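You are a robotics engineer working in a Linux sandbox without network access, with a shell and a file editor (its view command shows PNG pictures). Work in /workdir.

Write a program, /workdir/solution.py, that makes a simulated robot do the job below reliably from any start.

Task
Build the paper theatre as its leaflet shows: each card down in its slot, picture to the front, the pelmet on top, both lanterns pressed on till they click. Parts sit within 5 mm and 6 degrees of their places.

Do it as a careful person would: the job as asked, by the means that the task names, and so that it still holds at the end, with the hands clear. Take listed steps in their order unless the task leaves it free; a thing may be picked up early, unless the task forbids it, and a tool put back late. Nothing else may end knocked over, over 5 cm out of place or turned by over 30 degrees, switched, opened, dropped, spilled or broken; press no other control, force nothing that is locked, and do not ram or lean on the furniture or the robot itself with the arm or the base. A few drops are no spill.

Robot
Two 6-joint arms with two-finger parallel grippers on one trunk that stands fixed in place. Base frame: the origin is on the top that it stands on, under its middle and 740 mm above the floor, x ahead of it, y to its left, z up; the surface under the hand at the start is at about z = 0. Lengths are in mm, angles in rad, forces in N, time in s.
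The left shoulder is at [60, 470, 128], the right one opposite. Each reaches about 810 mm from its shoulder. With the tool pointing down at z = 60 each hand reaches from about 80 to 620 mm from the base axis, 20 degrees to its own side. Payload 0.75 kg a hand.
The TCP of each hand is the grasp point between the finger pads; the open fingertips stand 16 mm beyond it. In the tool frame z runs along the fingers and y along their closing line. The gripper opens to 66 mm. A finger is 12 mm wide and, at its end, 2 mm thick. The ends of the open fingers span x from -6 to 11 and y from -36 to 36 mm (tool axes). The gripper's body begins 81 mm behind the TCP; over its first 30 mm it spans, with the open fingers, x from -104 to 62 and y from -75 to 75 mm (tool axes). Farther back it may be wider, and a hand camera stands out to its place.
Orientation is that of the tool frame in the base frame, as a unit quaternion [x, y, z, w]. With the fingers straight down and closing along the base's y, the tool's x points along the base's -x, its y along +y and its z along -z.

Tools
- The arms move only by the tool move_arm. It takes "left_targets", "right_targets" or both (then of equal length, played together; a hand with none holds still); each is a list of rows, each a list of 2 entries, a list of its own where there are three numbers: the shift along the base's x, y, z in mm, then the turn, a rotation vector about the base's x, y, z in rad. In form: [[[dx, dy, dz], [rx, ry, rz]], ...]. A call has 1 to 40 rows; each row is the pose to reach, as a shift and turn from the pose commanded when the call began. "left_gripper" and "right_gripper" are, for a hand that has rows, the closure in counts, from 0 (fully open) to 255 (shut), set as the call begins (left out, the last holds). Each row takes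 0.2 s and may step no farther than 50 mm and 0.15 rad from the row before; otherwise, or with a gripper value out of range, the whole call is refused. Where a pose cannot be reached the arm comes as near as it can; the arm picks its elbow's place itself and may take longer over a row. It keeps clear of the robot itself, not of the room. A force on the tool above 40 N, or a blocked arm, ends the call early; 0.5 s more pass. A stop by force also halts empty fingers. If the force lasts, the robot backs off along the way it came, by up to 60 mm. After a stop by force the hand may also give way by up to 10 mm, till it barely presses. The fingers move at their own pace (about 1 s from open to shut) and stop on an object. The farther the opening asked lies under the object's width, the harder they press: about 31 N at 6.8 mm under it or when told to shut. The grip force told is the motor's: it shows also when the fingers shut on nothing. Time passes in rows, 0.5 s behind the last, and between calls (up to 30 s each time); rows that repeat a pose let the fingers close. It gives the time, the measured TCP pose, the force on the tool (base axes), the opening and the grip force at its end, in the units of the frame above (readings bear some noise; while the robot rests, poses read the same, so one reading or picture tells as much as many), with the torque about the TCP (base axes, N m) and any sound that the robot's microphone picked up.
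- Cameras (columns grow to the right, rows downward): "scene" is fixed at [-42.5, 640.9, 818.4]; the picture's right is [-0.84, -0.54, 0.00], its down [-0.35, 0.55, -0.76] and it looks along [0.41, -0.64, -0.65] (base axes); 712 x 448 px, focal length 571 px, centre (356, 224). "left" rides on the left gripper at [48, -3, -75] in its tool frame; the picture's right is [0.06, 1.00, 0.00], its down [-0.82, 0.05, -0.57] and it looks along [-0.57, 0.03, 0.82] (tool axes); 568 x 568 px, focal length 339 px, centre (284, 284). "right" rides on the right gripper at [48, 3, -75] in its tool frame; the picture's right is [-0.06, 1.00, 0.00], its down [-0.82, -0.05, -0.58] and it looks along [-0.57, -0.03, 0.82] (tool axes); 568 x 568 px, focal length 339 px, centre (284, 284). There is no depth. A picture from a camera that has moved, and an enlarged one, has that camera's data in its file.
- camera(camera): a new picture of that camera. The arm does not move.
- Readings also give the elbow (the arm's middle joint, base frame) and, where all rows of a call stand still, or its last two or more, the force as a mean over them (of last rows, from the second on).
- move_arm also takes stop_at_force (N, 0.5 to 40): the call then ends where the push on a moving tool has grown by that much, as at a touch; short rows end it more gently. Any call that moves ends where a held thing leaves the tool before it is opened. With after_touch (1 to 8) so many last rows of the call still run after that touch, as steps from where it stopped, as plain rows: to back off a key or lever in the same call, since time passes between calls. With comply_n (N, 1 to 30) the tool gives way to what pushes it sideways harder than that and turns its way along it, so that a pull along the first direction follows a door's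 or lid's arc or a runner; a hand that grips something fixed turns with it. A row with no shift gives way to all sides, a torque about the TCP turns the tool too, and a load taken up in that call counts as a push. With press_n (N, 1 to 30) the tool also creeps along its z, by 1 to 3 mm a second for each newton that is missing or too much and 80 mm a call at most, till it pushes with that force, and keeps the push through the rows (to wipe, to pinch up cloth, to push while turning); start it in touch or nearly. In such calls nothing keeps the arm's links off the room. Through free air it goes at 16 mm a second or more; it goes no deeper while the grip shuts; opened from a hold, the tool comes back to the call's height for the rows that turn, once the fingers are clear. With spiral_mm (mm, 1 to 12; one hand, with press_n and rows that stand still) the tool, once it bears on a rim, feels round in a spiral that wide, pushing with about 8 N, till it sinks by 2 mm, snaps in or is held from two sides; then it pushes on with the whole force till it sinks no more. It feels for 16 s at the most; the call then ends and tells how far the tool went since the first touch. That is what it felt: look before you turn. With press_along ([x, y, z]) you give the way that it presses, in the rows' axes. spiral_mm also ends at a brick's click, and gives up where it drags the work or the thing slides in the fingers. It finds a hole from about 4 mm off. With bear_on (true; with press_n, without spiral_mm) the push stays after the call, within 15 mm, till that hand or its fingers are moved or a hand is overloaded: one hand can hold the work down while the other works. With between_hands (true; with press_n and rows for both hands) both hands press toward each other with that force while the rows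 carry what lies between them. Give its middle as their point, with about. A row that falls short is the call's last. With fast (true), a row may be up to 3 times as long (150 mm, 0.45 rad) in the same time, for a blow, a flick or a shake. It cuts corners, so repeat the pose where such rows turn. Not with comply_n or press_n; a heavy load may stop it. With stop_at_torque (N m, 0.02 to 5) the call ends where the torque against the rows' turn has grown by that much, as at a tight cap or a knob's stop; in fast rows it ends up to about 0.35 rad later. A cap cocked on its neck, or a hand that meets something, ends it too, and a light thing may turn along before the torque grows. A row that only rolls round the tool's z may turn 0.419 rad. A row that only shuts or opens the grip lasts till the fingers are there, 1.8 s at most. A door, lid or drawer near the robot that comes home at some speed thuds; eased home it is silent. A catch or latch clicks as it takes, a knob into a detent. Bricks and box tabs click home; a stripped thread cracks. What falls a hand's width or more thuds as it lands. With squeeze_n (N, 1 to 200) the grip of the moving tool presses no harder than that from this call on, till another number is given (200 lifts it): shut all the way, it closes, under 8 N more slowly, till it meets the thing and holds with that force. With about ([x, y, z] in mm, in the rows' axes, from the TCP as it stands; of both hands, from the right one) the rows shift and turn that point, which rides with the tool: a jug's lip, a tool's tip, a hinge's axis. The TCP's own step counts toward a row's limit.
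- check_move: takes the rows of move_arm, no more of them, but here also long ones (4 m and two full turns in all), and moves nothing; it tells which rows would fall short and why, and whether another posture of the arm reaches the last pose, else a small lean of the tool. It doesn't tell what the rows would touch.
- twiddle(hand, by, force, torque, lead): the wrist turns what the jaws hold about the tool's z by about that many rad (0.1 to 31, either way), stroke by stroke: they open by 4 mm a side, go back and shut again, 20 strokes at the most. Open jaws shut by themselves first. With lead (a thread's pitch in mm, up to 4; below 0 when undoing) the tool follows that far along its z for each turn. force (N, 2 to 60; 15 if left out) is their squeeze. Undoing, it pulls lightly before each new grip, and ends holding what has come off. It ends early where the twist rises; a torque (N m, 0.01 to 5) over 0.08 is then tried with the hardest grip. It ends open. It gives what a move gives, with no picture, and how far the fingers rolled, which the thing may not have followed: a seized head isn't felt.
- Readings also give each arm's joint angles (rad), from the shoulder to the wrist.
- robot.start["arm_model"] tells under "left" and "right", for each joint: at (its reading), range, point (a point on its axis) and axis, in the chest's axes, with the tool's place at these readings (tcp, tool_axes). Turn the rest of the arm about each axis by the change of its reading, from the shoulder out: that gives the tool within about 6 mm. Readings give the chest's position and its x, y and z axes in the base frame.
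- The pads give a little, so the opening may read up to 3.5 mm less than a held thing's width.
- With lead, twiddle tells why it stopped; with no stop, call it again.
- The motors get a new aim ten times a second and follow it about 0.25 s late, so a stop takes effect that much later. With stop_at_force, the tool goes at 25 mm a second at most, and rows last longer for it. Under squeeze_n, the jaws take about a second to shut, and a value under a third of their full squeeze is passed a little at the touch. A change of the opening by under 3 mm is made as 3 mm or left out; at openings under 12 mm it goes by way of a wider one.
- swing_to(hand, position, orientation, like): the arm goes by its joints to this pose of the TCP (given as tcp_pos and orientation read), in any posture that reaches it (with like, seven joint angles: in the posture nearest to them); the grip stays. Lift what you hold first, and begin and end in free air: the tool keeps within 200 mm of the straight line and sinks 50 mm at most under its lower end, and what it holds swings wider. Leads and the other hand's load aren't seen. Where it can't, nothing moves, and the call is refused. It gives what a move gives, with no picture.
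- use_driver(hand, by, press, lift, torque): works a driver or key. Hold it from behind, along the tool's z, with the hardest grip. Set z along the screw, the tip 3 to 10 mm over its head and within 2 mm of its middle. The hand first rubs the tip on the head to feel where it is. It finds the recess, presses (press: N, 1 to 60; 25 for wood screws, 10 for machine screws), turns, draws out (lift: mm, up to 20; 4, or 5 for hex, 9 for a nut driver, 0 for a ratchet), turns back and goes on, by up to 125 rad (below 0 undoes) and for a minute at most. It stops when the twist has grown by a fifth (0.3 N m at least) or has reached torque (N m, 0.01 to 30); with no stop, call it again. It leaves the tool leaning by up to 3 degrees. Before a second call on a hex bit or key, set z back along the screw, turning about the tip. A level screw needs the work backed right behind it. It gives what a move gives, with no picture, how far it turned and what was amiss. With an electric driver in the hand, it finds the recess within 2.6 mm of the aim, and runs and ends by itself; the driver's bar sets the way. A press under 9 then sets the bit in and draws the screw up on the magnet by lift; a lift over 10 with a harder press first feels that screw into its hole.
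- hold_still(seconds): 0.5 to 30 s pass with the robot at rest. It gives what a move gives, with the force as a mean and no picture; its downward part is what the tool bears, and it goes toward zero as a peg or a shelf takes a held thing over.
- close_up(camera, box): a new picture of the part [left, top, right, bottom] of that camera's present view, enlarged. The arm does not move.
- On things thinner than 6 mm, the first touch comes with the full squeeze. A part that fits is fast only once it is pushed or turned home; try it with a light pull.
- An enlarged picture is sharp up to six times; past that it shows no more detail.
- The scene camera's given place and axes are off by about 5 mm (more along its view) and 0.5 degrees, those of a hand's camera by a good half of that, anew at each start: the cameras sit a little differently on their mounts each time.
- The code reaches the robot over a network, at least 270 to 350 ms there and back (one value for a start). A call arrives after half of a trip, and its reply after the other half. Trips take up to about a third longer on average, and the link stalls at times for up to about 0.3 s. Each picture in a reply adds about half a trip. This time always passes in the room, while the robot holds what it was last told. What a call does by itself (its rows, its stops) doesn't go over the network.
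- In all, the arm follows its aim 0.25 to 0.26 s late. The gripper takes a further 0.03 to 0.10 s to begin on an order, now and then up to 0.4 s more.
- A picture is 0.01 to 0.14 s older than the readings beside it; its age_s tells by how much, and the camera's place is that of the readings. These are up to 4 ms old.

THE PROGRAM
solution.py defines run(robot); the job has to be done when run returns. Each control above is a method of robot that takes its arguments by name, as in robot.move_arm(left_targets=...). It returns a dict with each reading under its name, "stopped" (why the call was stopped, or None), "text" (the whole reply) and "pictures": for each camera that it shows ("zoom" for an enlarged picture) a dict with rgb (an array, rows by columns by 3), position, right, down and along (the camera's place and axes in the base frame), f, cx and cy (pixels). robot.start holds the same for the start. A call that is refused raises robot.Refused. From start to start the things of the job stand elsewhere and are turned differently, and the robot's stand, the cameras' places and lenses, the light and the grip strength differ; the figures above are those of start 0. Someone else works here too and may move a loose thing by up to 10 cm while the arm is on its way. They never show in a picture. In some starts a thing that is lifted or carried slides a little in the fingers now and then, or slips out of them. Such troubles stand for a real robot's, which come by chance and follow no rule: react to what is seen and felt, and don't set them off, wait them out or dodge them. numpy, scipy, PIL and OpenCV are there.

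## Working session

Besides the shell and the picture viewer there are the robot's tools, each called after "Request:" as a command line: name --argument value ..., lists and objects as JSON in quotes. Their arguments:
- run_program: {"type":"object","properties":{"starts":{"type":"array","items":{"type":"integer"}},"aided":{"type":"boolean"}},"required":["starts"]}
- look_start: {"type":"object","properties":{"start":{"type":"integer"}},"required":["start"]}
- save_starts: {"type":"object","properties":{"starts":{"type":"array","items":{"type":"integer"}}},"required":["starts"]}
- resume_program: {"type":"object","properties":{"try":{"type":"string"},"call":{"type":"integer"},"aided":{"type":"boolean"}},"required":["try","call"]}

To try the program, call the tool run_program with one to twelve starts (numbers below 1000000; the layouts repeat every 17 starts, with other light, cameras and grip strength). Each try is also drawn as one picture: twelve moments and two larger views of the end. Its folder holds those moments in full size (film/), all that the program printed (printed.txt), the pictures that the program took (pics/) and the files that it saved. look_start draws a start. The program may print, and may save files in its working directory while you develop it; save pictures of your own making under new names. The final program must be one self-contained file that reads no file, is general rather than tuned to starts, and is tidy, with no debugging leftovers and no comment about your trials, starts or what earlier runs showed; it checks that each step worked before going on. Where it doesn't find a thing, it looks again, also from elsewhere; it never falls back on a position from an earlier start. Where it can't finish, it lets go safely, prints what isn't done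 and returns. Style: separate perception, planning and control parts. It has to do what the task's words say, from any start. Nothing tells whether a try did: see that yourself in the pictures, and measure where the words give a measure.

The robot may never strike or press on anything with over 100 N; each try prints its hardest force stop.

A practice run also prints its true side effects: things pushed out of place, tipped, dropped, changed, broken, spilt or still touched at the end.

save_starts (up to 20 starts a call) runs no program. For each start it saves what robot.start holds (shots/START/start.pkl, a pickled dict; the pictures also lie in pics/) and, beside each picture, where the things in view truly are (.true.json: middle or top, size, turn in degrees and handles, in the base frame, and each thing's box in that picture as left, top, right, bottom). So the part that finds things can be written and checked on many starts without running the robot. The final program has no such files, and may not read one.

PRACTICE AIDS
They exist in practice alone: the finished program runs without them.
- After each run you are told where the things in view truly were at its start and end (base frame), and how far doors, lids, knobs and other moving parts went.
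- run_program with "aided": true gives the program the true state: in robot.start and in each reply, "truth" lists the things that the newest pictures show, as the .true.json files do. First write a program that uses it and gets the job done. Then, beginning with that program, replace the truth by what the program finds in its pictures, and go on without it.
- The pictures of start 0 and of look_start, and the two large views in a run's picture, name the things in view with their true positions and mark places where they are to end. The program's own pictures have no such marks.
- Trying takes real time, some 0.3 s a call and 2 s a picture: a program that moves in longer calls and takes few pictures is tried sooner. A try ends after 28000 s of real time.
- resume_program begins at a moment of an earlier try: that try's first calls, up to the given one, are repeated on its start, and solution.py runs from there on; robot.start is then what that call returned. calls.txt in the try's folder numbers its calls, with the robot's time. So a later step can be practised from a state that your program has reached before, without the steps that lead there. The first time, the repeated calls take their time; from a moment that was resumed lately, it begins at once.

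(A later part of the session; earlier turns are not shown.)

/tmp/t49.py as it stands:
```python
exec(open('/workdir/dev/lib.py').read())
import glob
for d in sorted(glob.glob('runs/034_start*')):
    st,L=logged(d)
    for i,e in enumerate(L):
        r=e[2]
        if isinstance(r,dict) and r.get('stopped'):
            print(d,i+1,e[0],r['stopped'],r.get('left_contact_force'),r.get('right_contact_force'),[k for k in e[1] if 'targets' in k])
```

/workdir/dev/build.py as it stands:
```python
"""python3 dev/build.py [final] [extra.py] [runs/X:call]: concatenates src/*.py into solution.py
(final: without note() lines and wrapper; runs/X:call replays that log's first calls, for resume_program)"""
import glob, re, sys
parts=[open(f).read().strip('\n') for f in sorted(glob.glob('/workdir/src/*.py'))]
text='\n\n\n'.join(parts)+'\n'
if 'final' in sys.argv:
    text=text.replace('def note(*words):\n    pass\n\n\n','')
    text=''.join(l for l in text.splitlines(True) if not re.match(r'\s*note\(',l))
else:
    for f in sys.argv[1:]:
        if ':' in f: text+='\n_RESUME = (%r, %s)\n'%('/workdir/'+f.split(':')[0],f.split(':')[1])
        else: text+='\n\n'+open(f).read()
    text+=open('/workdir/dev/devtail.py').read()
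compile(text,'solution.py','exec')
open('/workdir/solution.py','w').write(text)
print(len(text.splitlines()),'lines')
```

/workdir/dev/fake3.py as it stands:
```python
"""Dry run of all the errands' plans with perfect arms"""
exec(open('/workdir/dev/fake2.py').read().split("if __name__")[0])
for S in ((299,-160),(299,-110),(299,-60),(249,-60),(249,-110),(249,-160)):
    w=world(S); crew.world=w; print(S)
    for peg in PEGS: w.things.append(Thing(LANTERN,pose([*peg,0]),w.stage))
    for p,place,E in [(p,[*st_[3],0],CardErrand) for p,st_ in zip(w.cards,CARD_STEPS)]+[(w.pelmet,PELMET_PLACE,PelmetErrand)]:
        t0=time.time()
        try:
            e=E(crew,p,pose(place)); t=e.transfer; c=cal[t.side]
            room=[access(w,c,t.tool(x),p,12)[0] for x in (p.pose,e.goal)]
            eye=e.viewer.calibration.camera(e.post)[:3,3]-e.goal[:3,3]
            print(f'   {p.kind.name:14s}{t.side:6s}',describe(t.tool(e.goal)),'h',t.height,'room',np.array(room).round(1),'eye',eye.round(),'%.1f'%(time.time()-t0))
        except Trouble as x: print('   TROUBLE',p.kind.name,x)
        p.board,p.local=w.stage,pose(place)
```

```bash
cd /workdir && sed -i 's/access(w,c,t.tool(x),p,12)\[0\] for x in (p.pose,e.goal)/access(w,c,t.tool(x),p,o,12)[0] for x,o in ((p.pose,p.kind.span),(e.goal,p.kind.opening))/' dev/fake3.py && time python3 dev/fake3.py
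```

```text
(299, -160)
   flower bed    right  tilt  16 h 77.0 room [4.7 5.4] eye [-235.  346.  194.] 2.1
   goose         right  tilt   8 h 77.0 room [11.8 11.9] eye [-186.  167.  210.] 1.5
   owl           right  tilt  40 h 118.4 room [11.3 11.6] eye [-179.   94.  268.] 1.2
   cake          right  tilt  24 h 113.7 room [11.5  2.2] eye [-220.  116.  325.] 1.2
   hills         left   tilt  40 h 124.5 room [ 5.7 11.4] eye [-250.   -0.  211.] 1.1
   fir tree      right  tilt   0 h 144.5 room [11.7 11.9] eye [-256.  230.  205.] 1.0
   fir tree      right  tilt   0 h 175.8 room [11.7 11.8] eye [-186.  166.  234.] 1.9
   blossom tree  right  tilt   0 h 155.8 room [11.8  6.7] eye [-256.  230.  201.] 1.2
   blossom tree  right  tilt   0 h 155.8 room [11.7  7. ] eye [-185.  166.  338.] 1.9
   night sky     right  tilt  48 h 155.8 room [11.8 11.7] eye [-151.  134.  298.] 0.9
   left curtain  right  tilt   0 h 174.0 room [11.7 11.9] eye [-186.  159.  245.] 0.9
   right curtain right  tilt   0 h 178.0 room [11.8 11.9] eye [-119.  330.  216.] 2.0
   pelmet        right  tilt   0 h 178.0 room [ 7.8 11.9] eye [-96. 255.  89.] 0.3
(299, -110)
   flower bed    left   tilt  24 h 77.0 room [4.8 3.6] eye [-198. -104.  116.] 1.1
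   goose         right  tilt  24 h 77.0 room [11.9 11.8] eye [-186.  167.  210.] 1.3
   owl           left   tilt  40 h 118.4 room [11.6  7. ] eye [-217.  -54.  135.] 0.6
   cake          left   tilt  32 h 113.7 room [11.7  3.7] eye [-249.   -0.  325.] 0.6
   hills         left   tilt  24 h 124.5 room [ 9.5 11.4] eye [-250.   -0.  211.] 1.2
   fir tree      right  tilt   0 h 144.5 room [11.8 11.9] eye [-221.  117.  234.] 0.8
   fir tree      right  tilt   0 h 175.8 room [11.7 11.9] eye [-220.  116.  341.] 1.5
   blossom tree  right  tilt   0 h 155.8 room [11.8  6.7] eye [-221.  117.  230.] 1.0
   blossom tree  right  tilt   0 h 155.8 room [11.7  7. ] eye [-185.  166.  338.] 1.9
   night sky     left   tilt  40 h 155.8 room [11.7 11.8] eye [-250.   -0.  243.] 0.8
   left curtain  right  tilt   8 h 174.0 room [11.7 11.9] eye [-186.  159.  245.] 0.8
   right curtain right  tilt   0 h 178.0 room [11.8 11.9] eye [-235.  354.  246.] 1.7
   pelmet        right  tilt   0 h 178.0 room [ 7.8 11.9] eye [-96. 255.  89.] 0.3
(299, -60)
   flower bed    left   tilt  16 h 77.0 room [5.5 4.9] eye [-221. -117.  193.] 1.3
   goose         left   tilt  16 h 77.0 room [11.8 11.5] eye [-247. -130.  154.] 0.7
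   owl           left   tilt  24 h 118.4 room [11.7  8.2] eye [-243.  -60.  213.] 0.6
   cake          left   tilt  24 h 113.7 room [11.8  4.9] eye [-242.  -60.  325.] 0.6
   hills         left   tilt  16 h 124.5 room [ 8.2 11.9] eye [-202.   -0.  266.] 1.3
   fir tree      right  tilt   8 h 144.5 room [11.8 11.7] eye [-198.  104.  156.] 0.5
   fir tree      right  tilt   0 h 175.8 room [11.7 11.9] eye [-186.  166.  234.] 1.7
   blossom tree  right  tilt  16 h 155.8 room [11.8  3.5] eye [-221.  117.  230.] 0.9
   blossom tree  right  tilt   0 h 155.8 room [11.8  7. ] eye [-229.  205.  269.] 1.6
   night sky     left   tilt  24 h 155.8 room [11.7 11.9] eye [-151. -134.  298.] 0.9
   left curtain  right  tilt  16 h 174.0 room [11.7 11.9] eye [-221.  109.  245.] 0.7
   right curtain right  tilt   0 h 178.0 room [11.8 11.9] eye [-173.  262.  284.] 1.6
   pelmet        right  tilt   0 h 178.0 room [ 7.8 11.9] eye [-96. 255.  89.] 0.3
(249, -60)
   flower bed    left   tilt  16 h 77.0 room [5.5 5.5] eye [-167. -149.  116.] 1.2
   goose         left   tilt  16 h 77.0 room [11.9 11.9] eye [-208. -186.  154.] 0.7
   owl           left   tilt  24 h 118.4 room [11.7  8.9] eye [-221. -117.  213.] 0.6
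   cake          left   tilt  16 h 113.7 room [11.8  6. ] eye [-242.  -60.  325.] 0.5
   hills         left   tilt   8 h 124.5 room [ 7.7 11.3] eye [-221. -117.  211.] 1.2
   fir tree      right  tilt   0 h 144.5 room [11.8 11.5] eye [-221.  117.  234.] 0.6
   fir tree      right  tilt   0 h 175.8 room [11.8 11.9] eye [-170.  250.  400.] 1.6
   blossom tree  right  tilt   8 h 155.8 room [11.8  5.2] eye [-221.  117.  230.] 0.8
   blossom tree  right  tilt   0 h 155.8 room [11.8  7.1] eye [-173.  254.  269.] 1.6
   night sky     left   tilt  24 h 155.8 room [11.7 11.9] eye [-151. -134.  298.] 0.8
   left curtain  right  tilt  16 h 174.0 room [11.7 11.9] eye [-186.  159.  245.] 0.6
   right curtain right  tilt   0 h 178.0 room [11.8 11.9] eye [-210.  317.  329.] 1.3
   pelmet        right  tilt   0 h 178.0 room [ 7.8 11.9] eye [-96. 255.  89.] 0.3
(249, -110)
   flower bed    left   tilt  24 h 77.0 room [4.8 4.3] eye [-167. -149.  116.] 1.0
   goose         right  tilt  16 h 77.0 room [11.9 11.9] eye [-279.  250.  294.] 1.1
   owl           left   tilt  32 h 118.4 room [11.7  7.7] eye [-198. -104.  135.] 0.6
   cake          left   tilt  24 h 113.7 room [11.8  4. ] eye [-242.  -60.  325.] 0.6
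   hills         left   tilt  16 h 124.5 room [ 8.2 11.3] eye [-243.  -60.  211.] 1.3
   fir tree      right  tilt   0 h 144.5 room [11.8 11.9] eye [-186.  166.  234.] 0.8
   fir tree      right  tilt   0 h 175.8 room [11.7 11.9] eye [-170.  250.  400.] 1.9
   blossom tree  right  tilt   0 h 155.8 room [11.8  6.7] eye [-186.  166.  230.] 0.9
   blossom tree  right  tilt   0 h 155.8 room [11.7  7.1] eye [-235.  346.  231.] 1.7
   night sky     left   tilt  32 h 155.8 room [11.7 11.9] eye [-250.   -0.  243.] 0.9
   left curtain  right  tilt   0 h 174.0 room [11.8 11.9] eye [-229.  197.  284.] 0.7
   right curtain right  tilt   0 h 178.0 room [11.8 11.9] eye [-119.  330.  216.] 1.6
   pelmet        right  tilt   0 h 178.0 room [ 7.8 11.9] eye [-96. 255.  89.] 0.3
(249, -160)
   flower bed    right  tilt  16 h 77.0 room [5.2 5.5] eye [-235.  346.  194.] 1.6
   goose         right  tilt   0 h 77.0 room [11.6 11.9] eye [-173.  255.  249.] 1.5
   owl           right  tilt  40 h 118.4 room [11.9 11.6] eye [-151.  134.  268.] 1.0
   cake          right  tilt  16 h 113.7 room [11.1  4.6] eye [-141.  206.  218.] 1.1
   hills         left   tilt  40 h 124.5 room [ 5.7 11.8] eye [-250.   -0.  211.] 1.3
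   fir tree      right  tilt   0 h 144.5 room [11.7 11.9] eye [-193.  284.  205.] 1.2
   fir tree      right  tilt   0 h 175.8 room [11.7 11.9] eye [-170.  250.  400.] 1.8
   blossom tree  right  tilt   0 h 155.8 room [11.8  6.7] eye [-279.  250.  314.] 1.0
   blossom tree  right  tilt   0 h 155.8 room [11.7  7. ] eye [-119.  322.  201.] 1.9
   night sky     right  tilt  40 h 155.8 room [11.8 11.7] eye [-151.  134.  298.] 0.8
   left curtain  right  tilt   0 h 174.0 room [11.7 11.9] eye [-173.  247.  284.] 0.8
   right curtain right  tilt   0 h 178.0 room [11.8 11.9] eye [-104.  291.  411.] 1.5
   pelmet        right  tilt   0 h 178.0 room [ 7.8 11.9] eye [-96. 255.  89.] 0.3
real	1m25.690s
user	1m23.967s
sys	0m0.171s
```

```bash
cd /workdir && python3 dev/build.py && cp -r src dev/src_035
```

```text
2320 lines
```

Request:
run_program --starts '[52,59,56,57,58,60,61,62,63,64,65,66]'

```text
start 52: the program ran to its end; ended at 1106 s after 623 calls; force stops 0; side effects: none; picture: runs/035_start52/film.png
truly, at the start (base frame, mm): flower bed card middle [234.0, 128.0, 21.0], turned -90.0 degrees; goose card middle [284.0, 58.0, 37.0], turned -90.0 degrees; owl card middle [284.0, 198.0, 40.0], turned -90.0 degrees; cake card middle [284.0, 128.0, 45.0], turned -90.0 degrees; hills card middle [339.0, 128.0, 37.0], turned -90.0 degrees; night sky card middle [406.0, 128.0, 69.0], turned -90.0 degrees; blossom tree card middle [337.0, -278.0, 57.0], turned -90.0 degrees; blossom tree card middle [341.0, -418.0, 57.0], turned -90.0 degrees; fir tree card middle [337.0, -348.0, 60.0], turned -90.0 degrees; fir tree card middle [402.0, -423.0, 60.0], turned -90.0 degrees; curtain card middle [402.0, -351.0, 71.0], turned -90.0 degrees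; curtain card middle [406.0, -265.0, 71.0], turned -90.0 degrees; red pelmet middle [284.0, -348.0, 25.0], turned -90.0 degrees; yellow lantern middle [233.0, -327.0, 27.0], turned -102.0 degrees; yellow lantern middle [250.0, -391.0, 27.0], turned -97.0 degrees; spacer strip middle [362.0, 450.0, 15.0], turned -90.0 degrees
truly, at the end (base frame, mm): flower bed card middle [264.0, -114.0, 27.0], turned -91.0 degrees; goose card middle [288.0, -88.0, 43.0], turned -91.0 degrees; owl card middle [288.0, -139.0, 46.0], turned -91.0 degrees; cake card middle [312.0, -114.0, 51.0], turned -91.0 degrees; hills card middle [336.0, -114.0, 43.0], turned -91.0 degrees; night sky card middle [358.0, -114.0, 75.0], turned -91.0 degrees; blossom tree card middle [289.0, -43.0, 63.0], turned -91.0 degrees; blossom tree card middle [287.0, -184.0, 63.0], turned -90.0 degrees; fir tree card middle [313.0, -64.0, 66.0], turned -90.0 degrees; fir tree card middle [311.0, -165.0, 66.0], turned -91.0 degrees; curtain card middle [240.0, -37.0, 77.0], turned -90.0 degrees; curtain card middle [239.0, -188.0, 77.0], turned -90.0 degrees; red pelmet middle [238.0, -113.0, 153.0], turned -90.0 degrees; yellow lantern middle [241.0, -79.0, 33.0], turned -43.0 degrees; yellow lantern middle [240.0, -147.0, 33.0], turned -9.0 degrees; spacer strip middle [362.0, 500.0, 15.0], turned -90.0 degrees
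The theatre is built.

start 59: the program ran to its end; ended at 1167 s after 650 calls; force stops 0; side effects: none; picture: runs/035_start59/film.png
truly, at the start (base frame, mm): flower bed card middle [234.0, 178.0, 21.0], turned -90.0 degrees; goose card middle [284.0, 108.0, 37.0], turned -90.0 degrees; owl card middle [284.0, 248.0, 40.0], turned -90.0 degrees; cake card middle [284.0, 178.0, 45.0], turned -90.0 degrees; hills card middle [339.0, 178.0, 37.0], turned -90.0 degrees; night sky card middle [406.0, 178.0, 69.0], turned -90.0 degrees; blossom tree card middle [337.0, -228.0, 57.0], turned -90.0 degrees; blossom tree card middle [341.0, -368.0, 57.0], turned -90.0 degrees; fir tree card middle [337.0, -298.0, 60.0], turned -90.0 degrees; fir tree card middle [402.0, -373.0, 60.0], turned -90.0 degrees; curtain card middle [402.0, -301.0, 71.0], turned -90.0 degrees; curtain card middle [406.0, -215.0, 71.0], turned -90.0 degrees; red pelmet middle [284.0, -298.0, 25.0], turned -90.0 degrees; yellow lantern middle [229.0, -245.0, 27.0], turned -100.0 degrees; yellow lantern middle [229.0, -320.0, 27.0], turned -92.0 degrees; theatre stage middle [299.0, -60.0, 15.0], turned -90.0 degrees
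truly, at the end (base frame, mm): flower bed card middle [262.0, -56.0, 27.0], turned -90.0 degrees; goose card middle [286.0, -31.0, 43.0], turned -90.0 degrees; owl card middle [286.0, -81.0, 46.0], turned -90.0 degrees; cake card middle [310.0, -56.0, 51.0], turned -90.0 degrees; hills card middle [334.0, -56.0, 43.0], turned -90.0 degrees; night sky card middle [355.0, -57.0, 75.0], turned -90.0 degrees; blossom tree card middle [286.0, 14.0, 63.0], turned -90.0 degrees; blossom tree card middle [286.0, -127.0, 63.0], turned -90.0 degrees; fir tree card middle [310.0, -6.0, 66.0], turned -90.0 degrees; fir tree card middle [310.0, -107.0, 66.0], turned -90.0 degrees; curtain card middle [236.0, 19.0, 77.0], turned -89.0 degrees; curtain card middle [237.0, -131.0, 77.0], turned -90.0 degrees; red pelmet middle [236.0, -57.0, 153.0], turned -89.0 degrees; yellow lantern middle [238.0, -90.0, 33.0], turned -3.0 degrees; yellow lantern middle [238.0, -22.0, 33.0], turned -27.0 degrees; thumb nut middle [224.0, 475.0, 12.0], turned -90.0 degrees
The theatre is built.

start 56: the program ran to its end; ended at 1152 s after 646 calls; force stops 0; side effects: none; picture: runs/035_start56/film.png
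truly, at the start (base frame, mm): flower bed card middle [184.0, 178.0, 21.0], turned -90.0 degrees; goose card middle [234.0, 108.0, 37.0], turned -90.0 degrees; cake card middle [234.0, 178.0, 45.0], turned -90.0 degrees; hills card middle [289.0, 178.0, 37.0], turned -90.0 degrees; night sky card middle [356.0, 178.0, 69.0], turned -90.0 degrees; blossom tree card middle [288.0, -228.0, 57.0], turned -90.0 degrees; blossom tree card middle [291.0, -368.0, 57.0], turned -90.0 degrees; fir tree card middle [288.0, -298.0, 60.0], turned -90.0 degrees; fir tree card middle [353.0, -373.0, 60.0], turned -90.0 degrees; curtain card middle [352.0, -300.0, 71.0], turned -90.0 degrees; curtain card middle [356.0, -215.0, 71.0], turned -90.0 degrees; red pelmet middle [234.0, -298.0, 25.0], turned -90.0 degrees; yellow lantern middle [190.0, -292.0, 27.0], turned -97.0 degrees; yellow lantern middle [194.0, -351.0, 27.0], turned -102.0 degrees; theatre stage middle [249.0, -60.0, 15.0], turned -90.0 degrees; theatre leaflet middle [533.0, -123.0, 133.0], turned -98.0 degrees
truly, at the end (base frame, mm): flower bed card middle [213.0, -62.0, 27.0], turned -90.0 degrees; goose card middle [238.0, -37.0, 43.0], turned -90.0 degrees; owl card middle [237.0, -88.0, 46.0], turned -90.0 degrees; cake card middle [261.0, -63.0, 51.0], turned -90.0 degrees; hills card middle [286.0, -63.0, 43.0], turned -90.0 degrees; night sky card middle [312.0, -63.0, 75.0], turned -90.0 degrees; blossom tree card middle [238.0, 7.0, 63.0], turned -90.0 degrees; blossom tree card middle [237.0, -132.0, 63.0], turned -90.0 degrees; fir tree card middle [262.0, -13.0, 66.0], turned -90.0 degrees; fir tree card middle [259.0, -113.0, 66.0], turned -90.0 degrees; curtain card middle [190.0, 13.0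, 77.0], turned -89.0 degrees; curtain card middle [191.0, -137.0, 77.0], turned -90.0 degrees; red pelmet middle [192.0, -64.0, 153.0], turned -89.0 degrees; yellow lantern middle [190.0, -28.0, 33.0], turned -65.0 degrees; yellow lantern middle [189.0, -96.0, 33.0], turned 76.0 degrees; spacer strip middle [312.0, 500.0, 15.0], turned -90.0 degrees
The theatre is built.

start 57: the program ran to its end; ended at 1237 s after 705 calls; force stops 0; side effects: none; picture: runs/035_start57/film.png
truly, at the start (base frame, mm): flower bed card middle [234.0, 78.0, 21.0], turned -90.0 degrees; goose card middle [284.0, 8.0, 37.0], turned -90.0 degrees; owl card middle [284.0, 148.0, 40.0], turned -90.0 degrees; cake card middle [284.0, 78.0, 45.0], turned -90.0 degrees; hills card middle [339.0, 78.0, 37.0], turned -90.0 degrees; night sky card middle [406.0, 78.0, 69.0], turned -90.0 degrees; blossom tree card middle [337.0, -328.0, 57.0], turned -90.0 degrees; blossom tree card middle [341.0, -468.0, 57.0], turned -90.0 degrees; fir tree card middle [337.0, -398.0, 60.0], turned -90.0 degrees; fir tree card middle [402.0, -473.0, 60.0], turned -90.0 degrees; curtain card middle [402.0, -401.0, 71.0], turned -90.0 degrees; curtain card middle [406.0, -315.0, 71.0], turned -90.0 degrees; red pelmet middle [284.0, -398.0, 25.0], turned -90.0 degrees; yellow lantern middle [236.0, -361.0, 27.0], turned -95.0 degrees; yellow lantern middle [241.0, -460.0, 27.0], turned -109.0 degrees; theatre stage middle [299.0, -160.0, 15.0], turned -90.0 degrees
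truly, at the end (base frame, mm): flower bed card middle [265.0, -158.0, 27.0], turned -89.0 degrees; goose card middle [288.0, -133.0, 43.0], turned -89.0 degrees; owl card middle [289.0, -183.0, 46.0], turned -88.0 degrees; cake card middle [313.0, -158.0, 51.0], turned -89.0 degrees; hills card middle [337.0, -156.0, 43.0], turned -89.0 degrees; night sky card middle [363.0, -157.0, 75.0], turned -89.0 degrees; blossom tree card middle [287.0, -88.0, 63.0], turned -89.0 degrees; blossom tree card middle [290.0, -228.0, 63.0], turned -89.0 degrees; fir tree card middle [312.0, -107.0, 66.0], turned -88.0 degrees; fir tree card middle [313.0, -207.0, 66.0], turned -89.0 degrees; curtain card middle [238.0, -83.0, 77.0], turned -88.0 degrees; curtain card middle [242.0, -233.0, 77.0], turned -88.0 degrees; red pelmet middle [239.0, -159.0, 153.0], turned -88.0 degrees; yellow lantern middle [240.0, -124.0, 33.0], turned -31.0 degrees; yellow lantern middle [241.0, -192.0, 33.0], turned -23.0 degrees; thumb nut middle [224.0, 325.0, 12.0], turned -90.0 degrees
The theatre is built.

start 58: the program ran to its end; ended at 1114 s after 623 calls; force stops 0; side effects: none; picture: runs/035_start58/film.png
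truly, at the start (base frame, mm): flower bed card middle [234.0, 178.0, 21.0], turned -90.0 degrees; goose card middle [284.0, 108.0, 37.0], turned -90.0 degrees; owl card middle [284.0, 248.0, 40.0], turned -90.0 degrees; cake card middle [284.0, 178.0, 45.0], turned -90.0 degrees; hills card middle [339.0, 178.0, 37.0], turned -90.0 degrees; night sky card middle [406.0, 178.0, 69.0], turned -90.0 degrees; blossom tree card middle [337.0, -228.0, 57.0], turned -90.0 degrees; blossom tree card middle [341.0, -368.0, 57.0], turned -90.0 degrees; fir tree card middle [337.0, -298.0, 60.0], turned -90.0 degrees; fir tree card middle [402.0, -373.0, 60.0], turned -90.0 degrees; curtain card middle [402.0, -301.0, 71.0], turned -90.0 degrees; curtain card middle [406.0, -215.0, 71.0], turned -90.0 degrees; red pelmet middle [284.0, -298.0, 25.0], turned -90.0 degrees; yellow lantern middle [247.0, -285.0, 27.0], turned -101.0 degrees; yellow lantern middle [232.0, -362.0, 27.0], turned -85.0 degrees; theatre leaflet middle [556.0, 19.0, 133.0], turned -89.0 degrees
truly, at the end (base frame, mm): flower bed card middle [262.0, -57.0, 27.0], turned -90.0 degrees; goose card middle [286.0, -32.0, 43.0], turned -90.0 degrees; owl card middle [286.0, -82.0, 46.0], turned -90.0 degrees; cake card middle [310.0, -57.0, 51.0], turned -90.0 degrees; hills card middle [334.0, -57.0, 43.0], turned -90.0 degrees; night sky card middle [356.0, -57.0, 75.0], turned -90.0 degrees; blossom tree card middle [286.0, 12.0, 63.0], turned -90.0 degrees; blossom tree card middle [287.0, -128.0, 63.0], turned -90.0 degrees; fir tree card middle [310.0, -8.0, 66.0], turned -89.0 degrees; fir tree card middle [310.0, -108.0, 66.0], turned -90.0 degrees; curtain card middle [238.0, 18.0, 77.0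], turned -89.0 degrees; curtain card middle [240.0, -132.0, 77.0], turned -89.0 degrees; red pelmet middle [240.0, -58.0, 153.0], turned -89.0 degrees; yellow lantern middle [238.0, -24.0, 33.0], turned -8.0 degrees; yellow lantern middle [238.0, -92.0, 33.0], turned -25.0 degrees; spacer strip middle [362.0, 500.0, 15.0], turned -90.0 degrees
The theatre is built.

start 60: the program ran to its end; ended at 1376 s after 779 calls; force stops 0; side effects: none; picture: runs/035_start60/film.png
truly, at the start (base frame, mm): flower bed card middle [184.0, 128.0, 21.0], turned -90.0 degrees; goose card middle [234.0, 58.0, 37.0], turned -90.0 degrees; owl card middle [234.0, 198.0, 40.0], turned -90.0 degrees; cake card middle [234.0, 128.0, 45.0], turned -90.0 degrees; hills card middle [289.0, 128.0, 37.0], turned -90.0 degrees; night sky card middle [356.0, 128.0, 69.0], turned -90.0 degrees; blossom tree card middle [287.0, -278.0, 57.0], turned -90.0 degrees; blossom tree card middle [291.0, -418.0, 57.0], turned -90.0 degrees; fir tree card middle [287.0, -348.0, 60.0], turned -90.0 degrees; fir tree card middle [352.0, -423.0, 60.0], turned -90.0 degrees; curtain card middle [352.0, -351.0, 71.0], turned -90.0 degrees; curtain card middle [356.0, -265.0, 71.0], turned -90.0 degrees; red pelmet middle [234.0, -348.0, 25.0], turned -90.0 degrees; yellow lantern middle [195.0, -324.0, 27.0], turned -85.0 degrees; yellow lantern middle [181.0, -382.0, 24.0], turned -97.0 degrees; album leaflet middle [563.0, 550.0, 133.0], turned -90.0 degrees
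truly, at the end (base frame, mm): flower bed card middle [213.0, -122.0, 27.0], turned -90.0 degrees; goose card middle [237.0, -98.0, 43.0], turned -90.0 degrees; owl card middle [237.0, -147.0, 46.0], turned -90.0 degrees; cake card middle [261.0, -122.0, 51.0], turned -90.0 degrees; hills card middle [285.0, -123.0, 43.0], turned -90.0 degrees; night sky card middle [306.0, -122.0, 75.0], turned -90.0 degrees; blossom tree card middle [237.0, -52.0, 63.0], turned -90.0 degrees; blossom tree card middle [237.0, -193.0, 63.0], turned -90.0 degrees; fir tree card middle [261.0, -72.0, 66.0], turned -90.0 degrees; fir tree card middle [261.0, -172.0, 66.0], turned -90.0 degrees; curtain card middle [189.0, -47.0, 77.0], turned -89.0 degrees; curtain card middle [190.0, -197.0, 77.0], turned -89.0 degrees; red pelmet middle [190.0, -123.0, 153.0], turned -89.0 degrees; yellow lantern middle [189.0, -88.0, 33.0], turned -68.0 degrees; yellow lantern middle [189.0, -156.0, 33.0], turned 121.0 degrees; album front cover middle [262.0, 350.0, 18.0], turned -90.0 degrees
The theatre is built.

start 61: the program ran to its end; ended at 1218 s after 685 calls; force stops 0; side effects: none; picture: runs/035_start61/film.png
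truly, at the start (base frame, mm): flower bed card middle [184.0, 178.0, 21.0], turned -90.0 degrees; goose card middle [234.0, 108.0, 37.0], turned -90.0 degrees; owl card middle [234.0, 248.0, 40.0], turned -90.0 degrees; cake card middle [234.0, 178.0, 45.0], turned -90.0 degrees; hills card middle [289.0, 178.0, 37.0], turned -90.0 degrees; night sky card middle [356.0, 178.0, 69.0], turned -90.0 degrees; blossom tree card middle [287.0, -228.0, 57.0], turned -90.0 degrees; blossom tree card middle [291.0, -368.0, 57.0], turned -90.0 degrees; fir tree card middle [287.0, -298.0, 60.0], turned -90.0 degrees; fir tree card middle [352.0, -373.0, 60.0], turned -90.0 degrees; curtain card middle [352.0, -301.0, 71.0], turned -90.0 degrees; curtain card middle [356.0, -215.0, 71.0], turned -90.0 degrees; red pelmet middle [234.0, -298.0, 25.0], turned -90.0 degrees; yellow lantern middle [189.0, -226.0, 27.0], turned -105.0 degrees; theatre leaflet middle [529.0, 5.0, 133.0], turned -82.0 degrees; theatre stage middle [249.0, -60.0, 15.0], turned -90.0 degrees
truly, at the end (base frame, mm): flower bed card middle [213.0, -61.0, 27.0], turned -90.0 degrees; goose card middle [237.0, -36.0, 43.0], turned -90.0 degrees; owl card middle [237.0, -86.0, 46.0], turned -90.0 degrees; cake card middle [261.0, -61.0, 51.0], turned -90.0 degrees; hills card middle [285.0, -61.0, 43.0], turned -90.0 degrees; night sky card middle [307.0, -60.0, 75.0], turned -90.0 degrees; blossom tree card middle [237.0, 9.0, 63.0], turned -90.0 degrees; blossom tree card middle [237.0, -131.0, 63.0], turned -89.0 degrees; fir tree card middle [261.0, -11.0, 66.0], turned -89.0 degrees; fir tree card middle [261.0, -112.0, 66.0], turned -90.0 degrees; curtain card middle [189.0, 15.0, 77.0],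 turned -89.0 degrees; curtain card middle [191.0, -136.0, 77.0], turned -89.0 degrees; red pelmet middle [191.0, -62.0, 153.0], turned -89.0 degrees; yellow lantern middle [189.0, -27.0, 33.0], turned -77.0 degrees; yellow lantern middle [189.0, -95.0, 33.0], turned 95.0 degrees; spacer strip middle [312.0, 500.0, 15.0], turned -90.0 degrees
The theatre is built.

start 62: the program ran to its end; ended at 1186 s after 676 calls; force stops 0; side effects: none; picture: runs/035_start62/film.png
truly, at the start (base frame, mm): flower bed card middle [234.0, 128.0, 21.0], turned -90.0 degrees; goose card middle [284.0, 58.0, 37.0], turned -90.0 degrees; owl card middle [284.0, 198.0, 40.0], turned -90.0 degrees; cake card middle [284.0, 128.0, 45.0], turned -90.0 degrees; hills card middle [339.0, 128.0, 37.0], turned -90.0 degrees; night sky card middle [406.0, 128.0, 69.0], turned -90.0 degrees; blossom tree card middle [337.0, -278.0, 57.0], turned -90.0 degrees; blossom tree card middle [341.0, -418.0, 57.0], turned -90.0 degrees; fir tree card middle [337.0, -348.0, 60.0], turned -90.0 degrees; fir tree card middle [402.0, -423.0, 60.0], turned -90.0 degrees; curtain card middle [402.0, -351.0, 71.0], turned -90.0 degrees; curtain card middle [406.0, -265.0, 71.0], turned -90.0 degrees; red pelmet middle [284.0, -348.0, 25.0], turned -90.0 degrees; yellow lantern middle [248.0, -300.0, 24.0], turned -86.0 degrees; yellow lantern middle [249.0, -356.0, 27.0], turned -88.0 degrees; theatre stage middle [299.0, -110.0, 15.0], turned -90.0 degrees
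truly, at the end (base frame, mm): flower bed card middle [262.0, -104.0, 27.0], turned -91.0 degrees; goose card middle [287.0, -79.0, 43.0], turned -91.0 degrees; owl card middle [286.0, -130.0, 46.0], turned -91.0 degrees; cake card middle [310.0, -105.0, 51.0], turned -92.0 degrees; hills card middle [334.0, -106.0, 43.0], turned -91.0 degrees; night sky card middle [356.0, -105.0, 75.0], turned -91.0 degrees; blossom tree card middle [287.0, -35.0, 63.0], turned -91.0 degrees; blossom tree card middle [285.0, -175.0, 63.0], turned -91.0 degrees; fir tree card middle [311.0, -55.0, 66.0], turned -90.0 degrees; fir tree card middle [309.0, -155.0, 66.0], turned -91.0 degrees; curtain card middle [238.0, -28.0, 77.0], turned -90.0 degrees; curtain card middle [237.0, -179.0, 77.0], turned -90.0 degrees; red pelmet middle [238.0, -105.0, 153.0], turned -90.0 degrees; yellow lantern middle [238.0, -138.0, 33.0], turned 129.0 degrees; yellow lantern middle [239.0, -70.0, 33.0], turned -27.0 degrees; album front cover middle [312.0, 350.0, 18.0], turned -90.0 degrees
The theatre is built.

start 63: the program ran to its end; ended at 1063 s after 606 calls; force stops 0; side effects: none; picture: runs/035_start63/film.png
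truly, at the start (base frame, mm): flower bed card middle [234.0, 128.0, 21.0], turned -90.0 degrees; goose card middle [284.0, 58.0, 37.0], turned -90.0 degrees; owl card middle [284.0, 198.0, 40.0], turned -90.0 degrees; cake card middle [284.0, 128.0, 45.0], turned -90.0 degrees; hills card middle [339.0, 128.0, 37.0], turned -90.0 degrees; night sky card middle [406.0, 128.0, 69.0], turned -90.0 degrees; blossom tree card middle [338.0, -278.0, 57.0], turned -90.0 degrees; blossom tree card middle [341.0, -418.0, 57.0], turned -90.0 degrees; fir tree card middle [338.0, -348.0, 60.0], turned -90.0 degrees; fir tree card middle [403.0, -423.0, 60.0], turned -90.0 degrees; curtain card middle [402.0, -350.0, 71.0], turned -90.0 degrees; curtain card middle [406.0, -265.0, 71.0], turned -90.0 degrees; red pelmet middle [284.0, -348.0, 25.0], turned -90.0 degrees; yellow lantern middle [244.0, -270.0, 27.0], turned -101.0 degrees; yellow lantern middle [245.0, -376.0, 27.0], turned -86.0 degrees; theatre stage middle [299.0, -110.0, 15.0], turned -90.0 degrees
truly, at the end (base frame, mm): flower bed card middle [262.0, -108.0, 27.0], turned -90.0 degrees; goose card middle [286.0, -83.0, 43.0], turned -90.0 degrees; owl card middle [286.0, -132.0, 46.0], turned -90.0 degrees; cake card middle [311.0, -108.0, 51.0], turned -90.0 degrees; hills card middle [334.0, -107.0, 43.0], turned -90.0 degrees; night sky card middle [356.0, -107.0, 75.0], turned -90.0 degrees; blossom tree card middle [287.0, -37.0, 63.0], turned -90.0 degrees; blossom tree card middle [286.0, -177.0, 63.0], turned -90.0 degrees; fir tree card middle [311.0, -57.0, 66.0], turned -90.0 degrees; fir tree card middle [310.0, -158.0, 66.0], turned -90.0 degrees; curtain card middle [238.0, -32.0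, 77.0], turned -89.0 degrees; curtain card middle [239.0, -183.0, 77.0], turned -89.0 degrees; red pelmet middle [239.0, -109.0, 153.0], turned -89.0 degrees; yellow lantern middle [238.0, -142.0, 33.0], turned -63.0 degrees; yellow lantern middle [238.0, -74.0, 33.0], turned -26.0 degrees; spacer strip middle [362.0, 450.0, 15.0], turned -90.0 degrees
The theatre is built.

start 64: the program ran to its end; ended at 1130 s after 605 calls; force stops 0; side effects: none; picture: runs/035_start64/film.png
truly, at the start (base frame, mm): flower bed card middle [184.0, 128.0, 21.0], turned -90.0 degrees; goose card middle [234.0, 58.0, 37.0], turned -90.0 degrees; owl card middle [234.0, 198.0, 40.0], turned -90.0 degrees; cake card middle [234.0, 128.0, 45.0], turned -90.0 degrees; hills card middle [289.0, 128.0, 37.0], turned -90.0 degrees; night sky card middle [356.0, 128.0, 69.0], turned -90.0 degrees; blossom tree card middle [287.0, -278.0, 57.0], turned -90.0 degrees; blossom tree card middle [291.0, -418.0, 57.0], turned -90.0 degrees; fir tree card middle [287.0, -348.0, 60.0], turned -90.0 degrees; fir tree card middle [352.0, -423.0, 60.0], turned -90.0 degrees; curtain card middle [352.0, -351.0, 71.0], turned -90.0 degrees; curtain card middle [356.0, -265.0, 71.0], turned -90.0 degrees; red pelmet middle [234.0, -348.0, 25.0], turned -90.0 degrees; yellow lantern middle [179.0, -270.0, 27.0], turned -95.0 degrees; yellow lantern middle [188.0, -366.0, 27.0], turned -96.0 degrees; theatre stage middle [249.0, -110.0, 15.0], turned -90.0 degrees
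truly, at the end (base frame, mm): flower bed card middle [211.0, -102.0, 27.0], turned -91.0 degrees; goose card middle [236.0, -78.0, 43.0], turned -91.0 degrees; owl card middle [234.0, -127.0, 46.0], turned -92.0 degrees; cake card middle [259.0, -103.0, 51.0], turned -92.0 degrees; hills card middle [283.0, -104.0, 43.0], turned -91.0 degrees; night sky card middle [305.0, -104.0, 75.0], turned -92.0 degrees; blossom tree card middle [237.0, -33.0, 63.0], turned -92.0 degrees; blossom tree card middle [234.0, -173.0, 63.0], turned -92.0 degrees; fir tree card middle [262.0, -54.0, 66.0], turned -92.0 degrees; fir tree card middle [256.0, -154.0, 66.0], turned -92.0 degrees; curtain card middle [189.0, -25.0, 77.0], turned -91.0 degrees; curtain card middle [187.0, -176.0, 77.0], turned -91.0 degrees; red pelmet middle [189.0, -102.0, 153.0], turned -90.0 degrees; yellow lantern middle [186.0, -135.0, 33.0], turned -64.0 degrees; yellow lantern middle [188.0, -67.0, 33.0], turned -36.0 degrees; spacer strip middle [312.0, 500.0, 15.0], turned -90.0 degrees
The theatre is built.

start 65: the program ran to its end; ended at 624 s after 315 calls; force stops 0; side effects: none; picture: runs/035_start65/film.png
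truly, at the start (base frame, mm): flower bed card middle [234.0, 128.0, 21.0], turned -90.0 degrees; owl card middle [284.0, 198.0, 40.0], turned -90.0 degrees; cake card middle [284.0, 128.0, 45.0], turned -90.0 degrees; hills card middle [339.0, 128.0, 37.0], turned -90.0 degrees; night sky card middle [406.0, 128.0, 69.0], turned -90.0 degrees; blossom tree card middle [337.0, -278.0, 57.0], turned -90.0 degrees; blossom tree card middle [341.0, -418.0, 57.0], turned -90.0 degrees; fir tree card middle [337.0, -348.0, 60.0], turned -90.0 degrees; fir tree card middle [402.0, -423.0, 60.0], turned -90.0 degrees; curtain card middle [402.0, -351.0, 71.0], turned -90.0 degrees; curtain card middle [406.0, -265.0, 71.0], turned -90.0 degrees; red pelmet middle [284.0, -348.0, 25.0], turned -90.0 degrees; spacer strip middle [362.0, 450.0, 15.0], turned -90.0 degrees; spacer strip middle [362.0, 500.0, 15.0], turned -90.0 degrees; spacer strip middle [362.0, 550.0, 15.0], turned -90.0 degrees; green album page middle [400.0, 345.0, 16.0], turned -90.0 degrees
truly, at the end (base frame, mm): flower bed card middle [263.0, -110.0, 27.0], turned -90.0 degrees; goose card middle [287.0, -85.0, 43.0], turned -90.0 degrees; owl card middle [287.0, -135.0, 46.0], turned -90.0 degrees; cake card middle [311.0, -110.0, 51.0], turned -90.0 degrees; hills card middle [300.0, 134.0, 18.0], turned -91.0 degrees; night sky card middle [406.0, 128.0, 69.0], turned -90.0 degrees; blossom tree card middle [337.0, -278.0, 57.0], turned -90.0 degrees; blossom tree card middle [341.0, -418.0, 57.0], turned -90.0 degrees; fir tree card middle [337.0, -348.0, 60.0], turned -90.0 degrees; fir tree card middle [402.0, -423.0, 60.0], turned -90.0 degrees; curtain card middle [402.0, -351.0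, 71.0], turned -90.0 degrees; curtain card middle [406.0, -265.0, 71.0], turned -90.0 degrees; red pelmet middle [284.0, -348.0, 25.0], turned -90.0 degrees; yellow lantern middle [239.0, -144.0, 33.0], turned 130.0 degrees; spacer strip middle [362.0, 450.0, 15.0], turned -90.0 degrees; spacer strip middle [362.0, 500.0, 15.0], turned -90.0 degrees
Stopped: the hills is no longer in its slot. Not done: hills, fir tree, fir tree, blossom tree, blossom tree, night sky, left curtain, right curtain, pelmet.

start 66: the program ran to its end; ended at 1404 s after 795 calls; force stops 1, the hardest at 58 N; side effects: none; picture: runs/035_start66/film.png
truly, at the start (base frame, mm): flower bed card middle [234.0, 128.0, 21.0], turned -90.0 degrees; goose card middle [284.0, 58.0, 37.0], turned -90.0 degrees; owl card middle [284.0, 198.0, 40.0], turned -90.0 degrees; cake card middle [284.0, 128.0, 45.0], turned -90.0 degrees; hills card middle [339.0, 128.0, 37.0], turned -90.0 degrees; night sky card middle [406.0, 128.0, 69.0], turned -90.0 degrees; blossom tree card middle [337.0, -278.0, 57.0], turned -90.0 degrees; blossom tree card middle [341.0, -418.0, 57.0], turned -90.0 degrees; fir tree card middle [337.0, -348.0, 60.0], turned -90.0 degrees; fir tree card middle [402.0, -423.0, 60.0], turned -90.0 degrees; curtain card middle [402.0, -351.0, 71.0], turned -90.0 degrees; curtain card middle [406.0, -265.0, 71.0], turned -90.0 degrees; red pelmet middle [284.0, -348.0, 25.0], turned -90.0 degrees; yellow lantern middle [231.0, -317.0, 24.0], turned -64.0 degrees; yellow lantern middle [243.0, -381.0, 27.0], turned -114.0 degrees; spacer strip middle [362.0, 450.0, 15.0], turned -90.0 degrees
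truly, at the end (base frame, mm): flower bed card middle [263.0, -98.0, 27.0], turned -92.0 degrees; goose card middle [288.0, -74.0, 43.0], turned -92.0 degrees; owl card middle [285.0, -124.0, 46.0], turned -92.0 degrees; cake card middle [311.0, -100.0, 51.0], turned -92.0 degrees; hills card middle [335.0, -101.0, 43.0], turned -92.0 degrees; night sky card middle [362.0, -102.0, 75.0], turned -92.0 degrees; blossom tree card middle [290.0, -29.0, 63.0], turned -92.0 degrees; blossom tree card middle [284.0, -169.0, 63.0], turned -92.0 degrees; fir tree card middle [312.0, -50.0, 66.0], turned -92.0 degrees; fir tree card middle [307.0, -150.0, 66.0], turned -92.0 degrees; curtain card middle [242.0, -21.0, 77.0], turned -92.0 degrees; curtain card middle [238.0, -172.0, 77.0], turned -92.0 degrees; red pelmet middle [241.0, -98.0, 153.0], turned -91.0 degrees; yellow lantern middle [238.0, -131.0, 33.0], turned 150.0 degrees; yellow lantern middle [241.0, -63.0, 33.0], turned -65.0 degrees; spacer strip middle [362.0, 450.0, 15.0], turned -90.0 degrees
The theatre is built.
```

```bash
cd /workdir; python3 dev/tab.py 035; awk '/plan hills/{p=1} p' runs/035_start65/notes.txt | cut -c1-160 | head -40; sed -i 's/034_start/035_start/' /tmp/t49.py; python3 /tmp/t49.py
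```

```text
start52 lantern/r0:69P2 lantern/r0:42 flower/r32:29 goose/r16:28 owl/l40:32 cake/l32:33 hills/l24:29 firtre/r0:37 firtre/r0:38 blossom/r0:34 blossom/r0:36S1 nights/l40:31 leftcu/r0:37 rightc/r0:43S1 pelmet/r0:59W1
start56 lantern/r0:44 lantern/r12:41 flower/l16:35 goose/l16:30 owl/l24:34 cake/l16:38 hills/l8:34 firtre/r0:42 firtre/r0:55A2S6 blossom/r8:30 blossom/r0:33 nights/l24:36 leftcu/r8:35 rightc/r0:35 pelmet/r0:71W2
start57 lantern/r0:47 lantern/r0:64P2 flower/r16:44A2 goose/r8:29 owl/r40:32S1 cake/r16:33 hills/r24:45A2 firtre/r0:36 firtre/r0:35 blossom/r0:35 blossom/r0:34 nights/r48:81A3S7 leftcu/r0:36 rightc/r0:38 pelmet/r0:70W2
start58 lantern/r0:62P2 lantern/r0:42 flower/l16:32S1 goose/l16:32 owl/l24:36 cake/l16:37 hills/l16:35S1 firtre/r8:39 firtre/r0:34 blossom/r16:29 blossom/r0:33 nights/l24:36 leftcu/r16:32 rightc/r0:37 pelmet/r0:59W1
start59 lantern/r0:46 lantern/r0:11['FAULT a lantern is not where it was'] lantern/r0:59P2 flower/l16:30 goose/l16:31 owl/l32:37S1 cake/l24:33 hills/l16:32 firtre/r8:41 firtre/r0:36 blossom/r16:30 blossom/r0:34 nights/l24:32 leftcu/r16:30 rightc/r0:37 pelmet/r0:84W3
start60 lantern/r0:151P8 lantern/r30:28 lantern/r45:29 lantern/r0:41 flower/l24:29 goose/r16:31S1 owl/l32:39 cake/l32:38 hills/l24:34 firtre/r0:36 firtre/r0:44S1 blossom/r0:34 blossom/r0:33S1 nights/l32:35 leftcu/r0:38 rightc/r0:40 pelmet/r0:47
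start61 lantern/r0:54 lantern/r45:29 lantern/r0:45 flower/l16:46A2 goose/l16:32 owl/l24:35 cake/l16:41S4 hills/l8:42 firtre/r0:38 firtre/r0:36 blossom/r8:32 blossom/r0:32 nights/l24:35 leftcu/r16:38 rightc/r0:32 pelmet/r0:57W1
start62 lantern/r0:48 lantern/r45:28 lantern/r0:43 flower/l24:28 goose/r24:29 owl/l40:36S1 cake/l32:38S1 hills/l24:64A2 firtre/r0:39 firtre/r0:36 blossom/r0:33 blossom/r0:33S1 nights/l40:35 leftcu/r8:34 rightc/r0:55A2S6 pelmet/r0:47
start63 lantern/r0:46 lantern/r0:65P2 flower/l32:31 goose/r24:31 owl/l40:38 cake/l32:41S1 hills/l24:30 firtre/r0:38 firtre/r0:35 blossom/r0:32 blossom/r0:32 nights/l40:32 leftcu/r8:32 rightc/r0:34 pelmet/r0:43
start64 lantern/r0:45 lantern/r0:49 flower/l24:32S2 goose/r16:30 owl/l32:35S1 cake/l24:35 hills/l16:30 firtre/r0:36 firtre/r0:37 blossom/r0:32 blossom/r0:32 nights/l32:37 leftcu/r0:33 rightc/r0:37 pelmet/r0:57W1
start65 lantern/r0:48 lantern/r45:28 lantern/r0:41 flower/l32:28 goose/r24:28 owl/l40:35 cake/l32:34 hills/l40:24['FAULT the left arm was stopped in row 4 (left hand', 'GIVE UP y", line 2225, in build']
start66 lantern/r0:57 lantern/r38:20['FAULT the lantern is not where it was'] lantern/r35:27 lantern/r0:42 flower/r32:29 goose/r24:29 owl/l40:88A3S14 cake/l32:44S4 hills/l40:75A3S14 firtre/r0:37 firtre/r0:35 blossom/r0:39S4 blossom/r0:32 nights/l40:77A3S16 leftcu/r8:38 rightc/r0:35 pelmet/r0:41
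[289] plan hills left tilt 40.00 124.50
[294]     lower [-1.05  0.53 23.82] 0.00 [0.7 0.9 7.1]
[295]     lower [-0.18  0.15 19.3 ] 0.00 [0.7 0.8 7.3]
[296]     lower [-0.26 -0.07 15.69] 0.00 [ 2.4 -0.2  7. ]
[297]     lower [ 0.46  0.14 12.19] 0.00 [0.2 0.1 6.4]
[298]     lower [ 0.3  -0.05  7.85] 0.00 [2.5 0.1 7.7]
[299]     lower [-0.35 -0.6   3.86] 0.00 [-0.3  0.8  6.2]
[300]     lower [-0.83 -0.42 -0.17] 0.00 [ 1.6 -0.2  6.3]
[301] gripped 2.00 [ 0.38 -0.12  0.93 -0.22  0.14 -0.04]
[303] FAULT the left arm was stopped in row 4 (left hand): the held thing left the tool; the commanded pose is now the measured one 
[308]   stage [ 0.57 -0.3  -0.09 -0.03  0.03 -0.13] 1.00 194
[310] again hills 0.01
[313] again hills 0.13
[313] GIVE UP y", line 2225, in build
    left[0][1]()
    ~~~~~~~~~~^^
  File "solution.py", line 2215, in <lambda>
    cards = [(card.name, lambda i=i, slot=slot: self.fit_card(CardErrand, self.world.cards[i], [*slot, 0]))
                                                ~~~~~~~~~~~~~^^^^^^^^^^^^^^^^^^^^^^^^^^^^^^^^^^^^^^^^^^^^^
  File "solution.py", line 2210, in fit_card
    self.find_card_again(card)
    ~~~~~~~~~~~~~~~~~~~~^^^^^^
  File "solution.py", line 2149, in find_card_again
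    raise Trouble(f'the {card.kind.name} is no longer in its slot')
<run_path>.Trouble: the hills is no longer in its slot

runs/035_start63 152 move_arm stopped in row 2 (right hand): the held thing left the tool; the commanded pose is now the measured one [0.9, 0.7, 0.5] [-2.2, -3.2, 6.2] ['right_targets']
runs/035_start65 303 move_arm stopped in row 4 (left hand): the held thing left the tool; the commanded pose is now the measured one [0.5, 2.3, 1.6] [1.2, -4.2, -2.7] ['left_targets']
runs/035_start66 116 move_arm stopped in row 1 (right hand): the force on the tool passed its limit at 58 N (the readings are from after the stop); the commanded pose is now the measured one [-0.7, -1.0, 1.7] [-5.8, 2.5, 1.8] ['right_targets']
```

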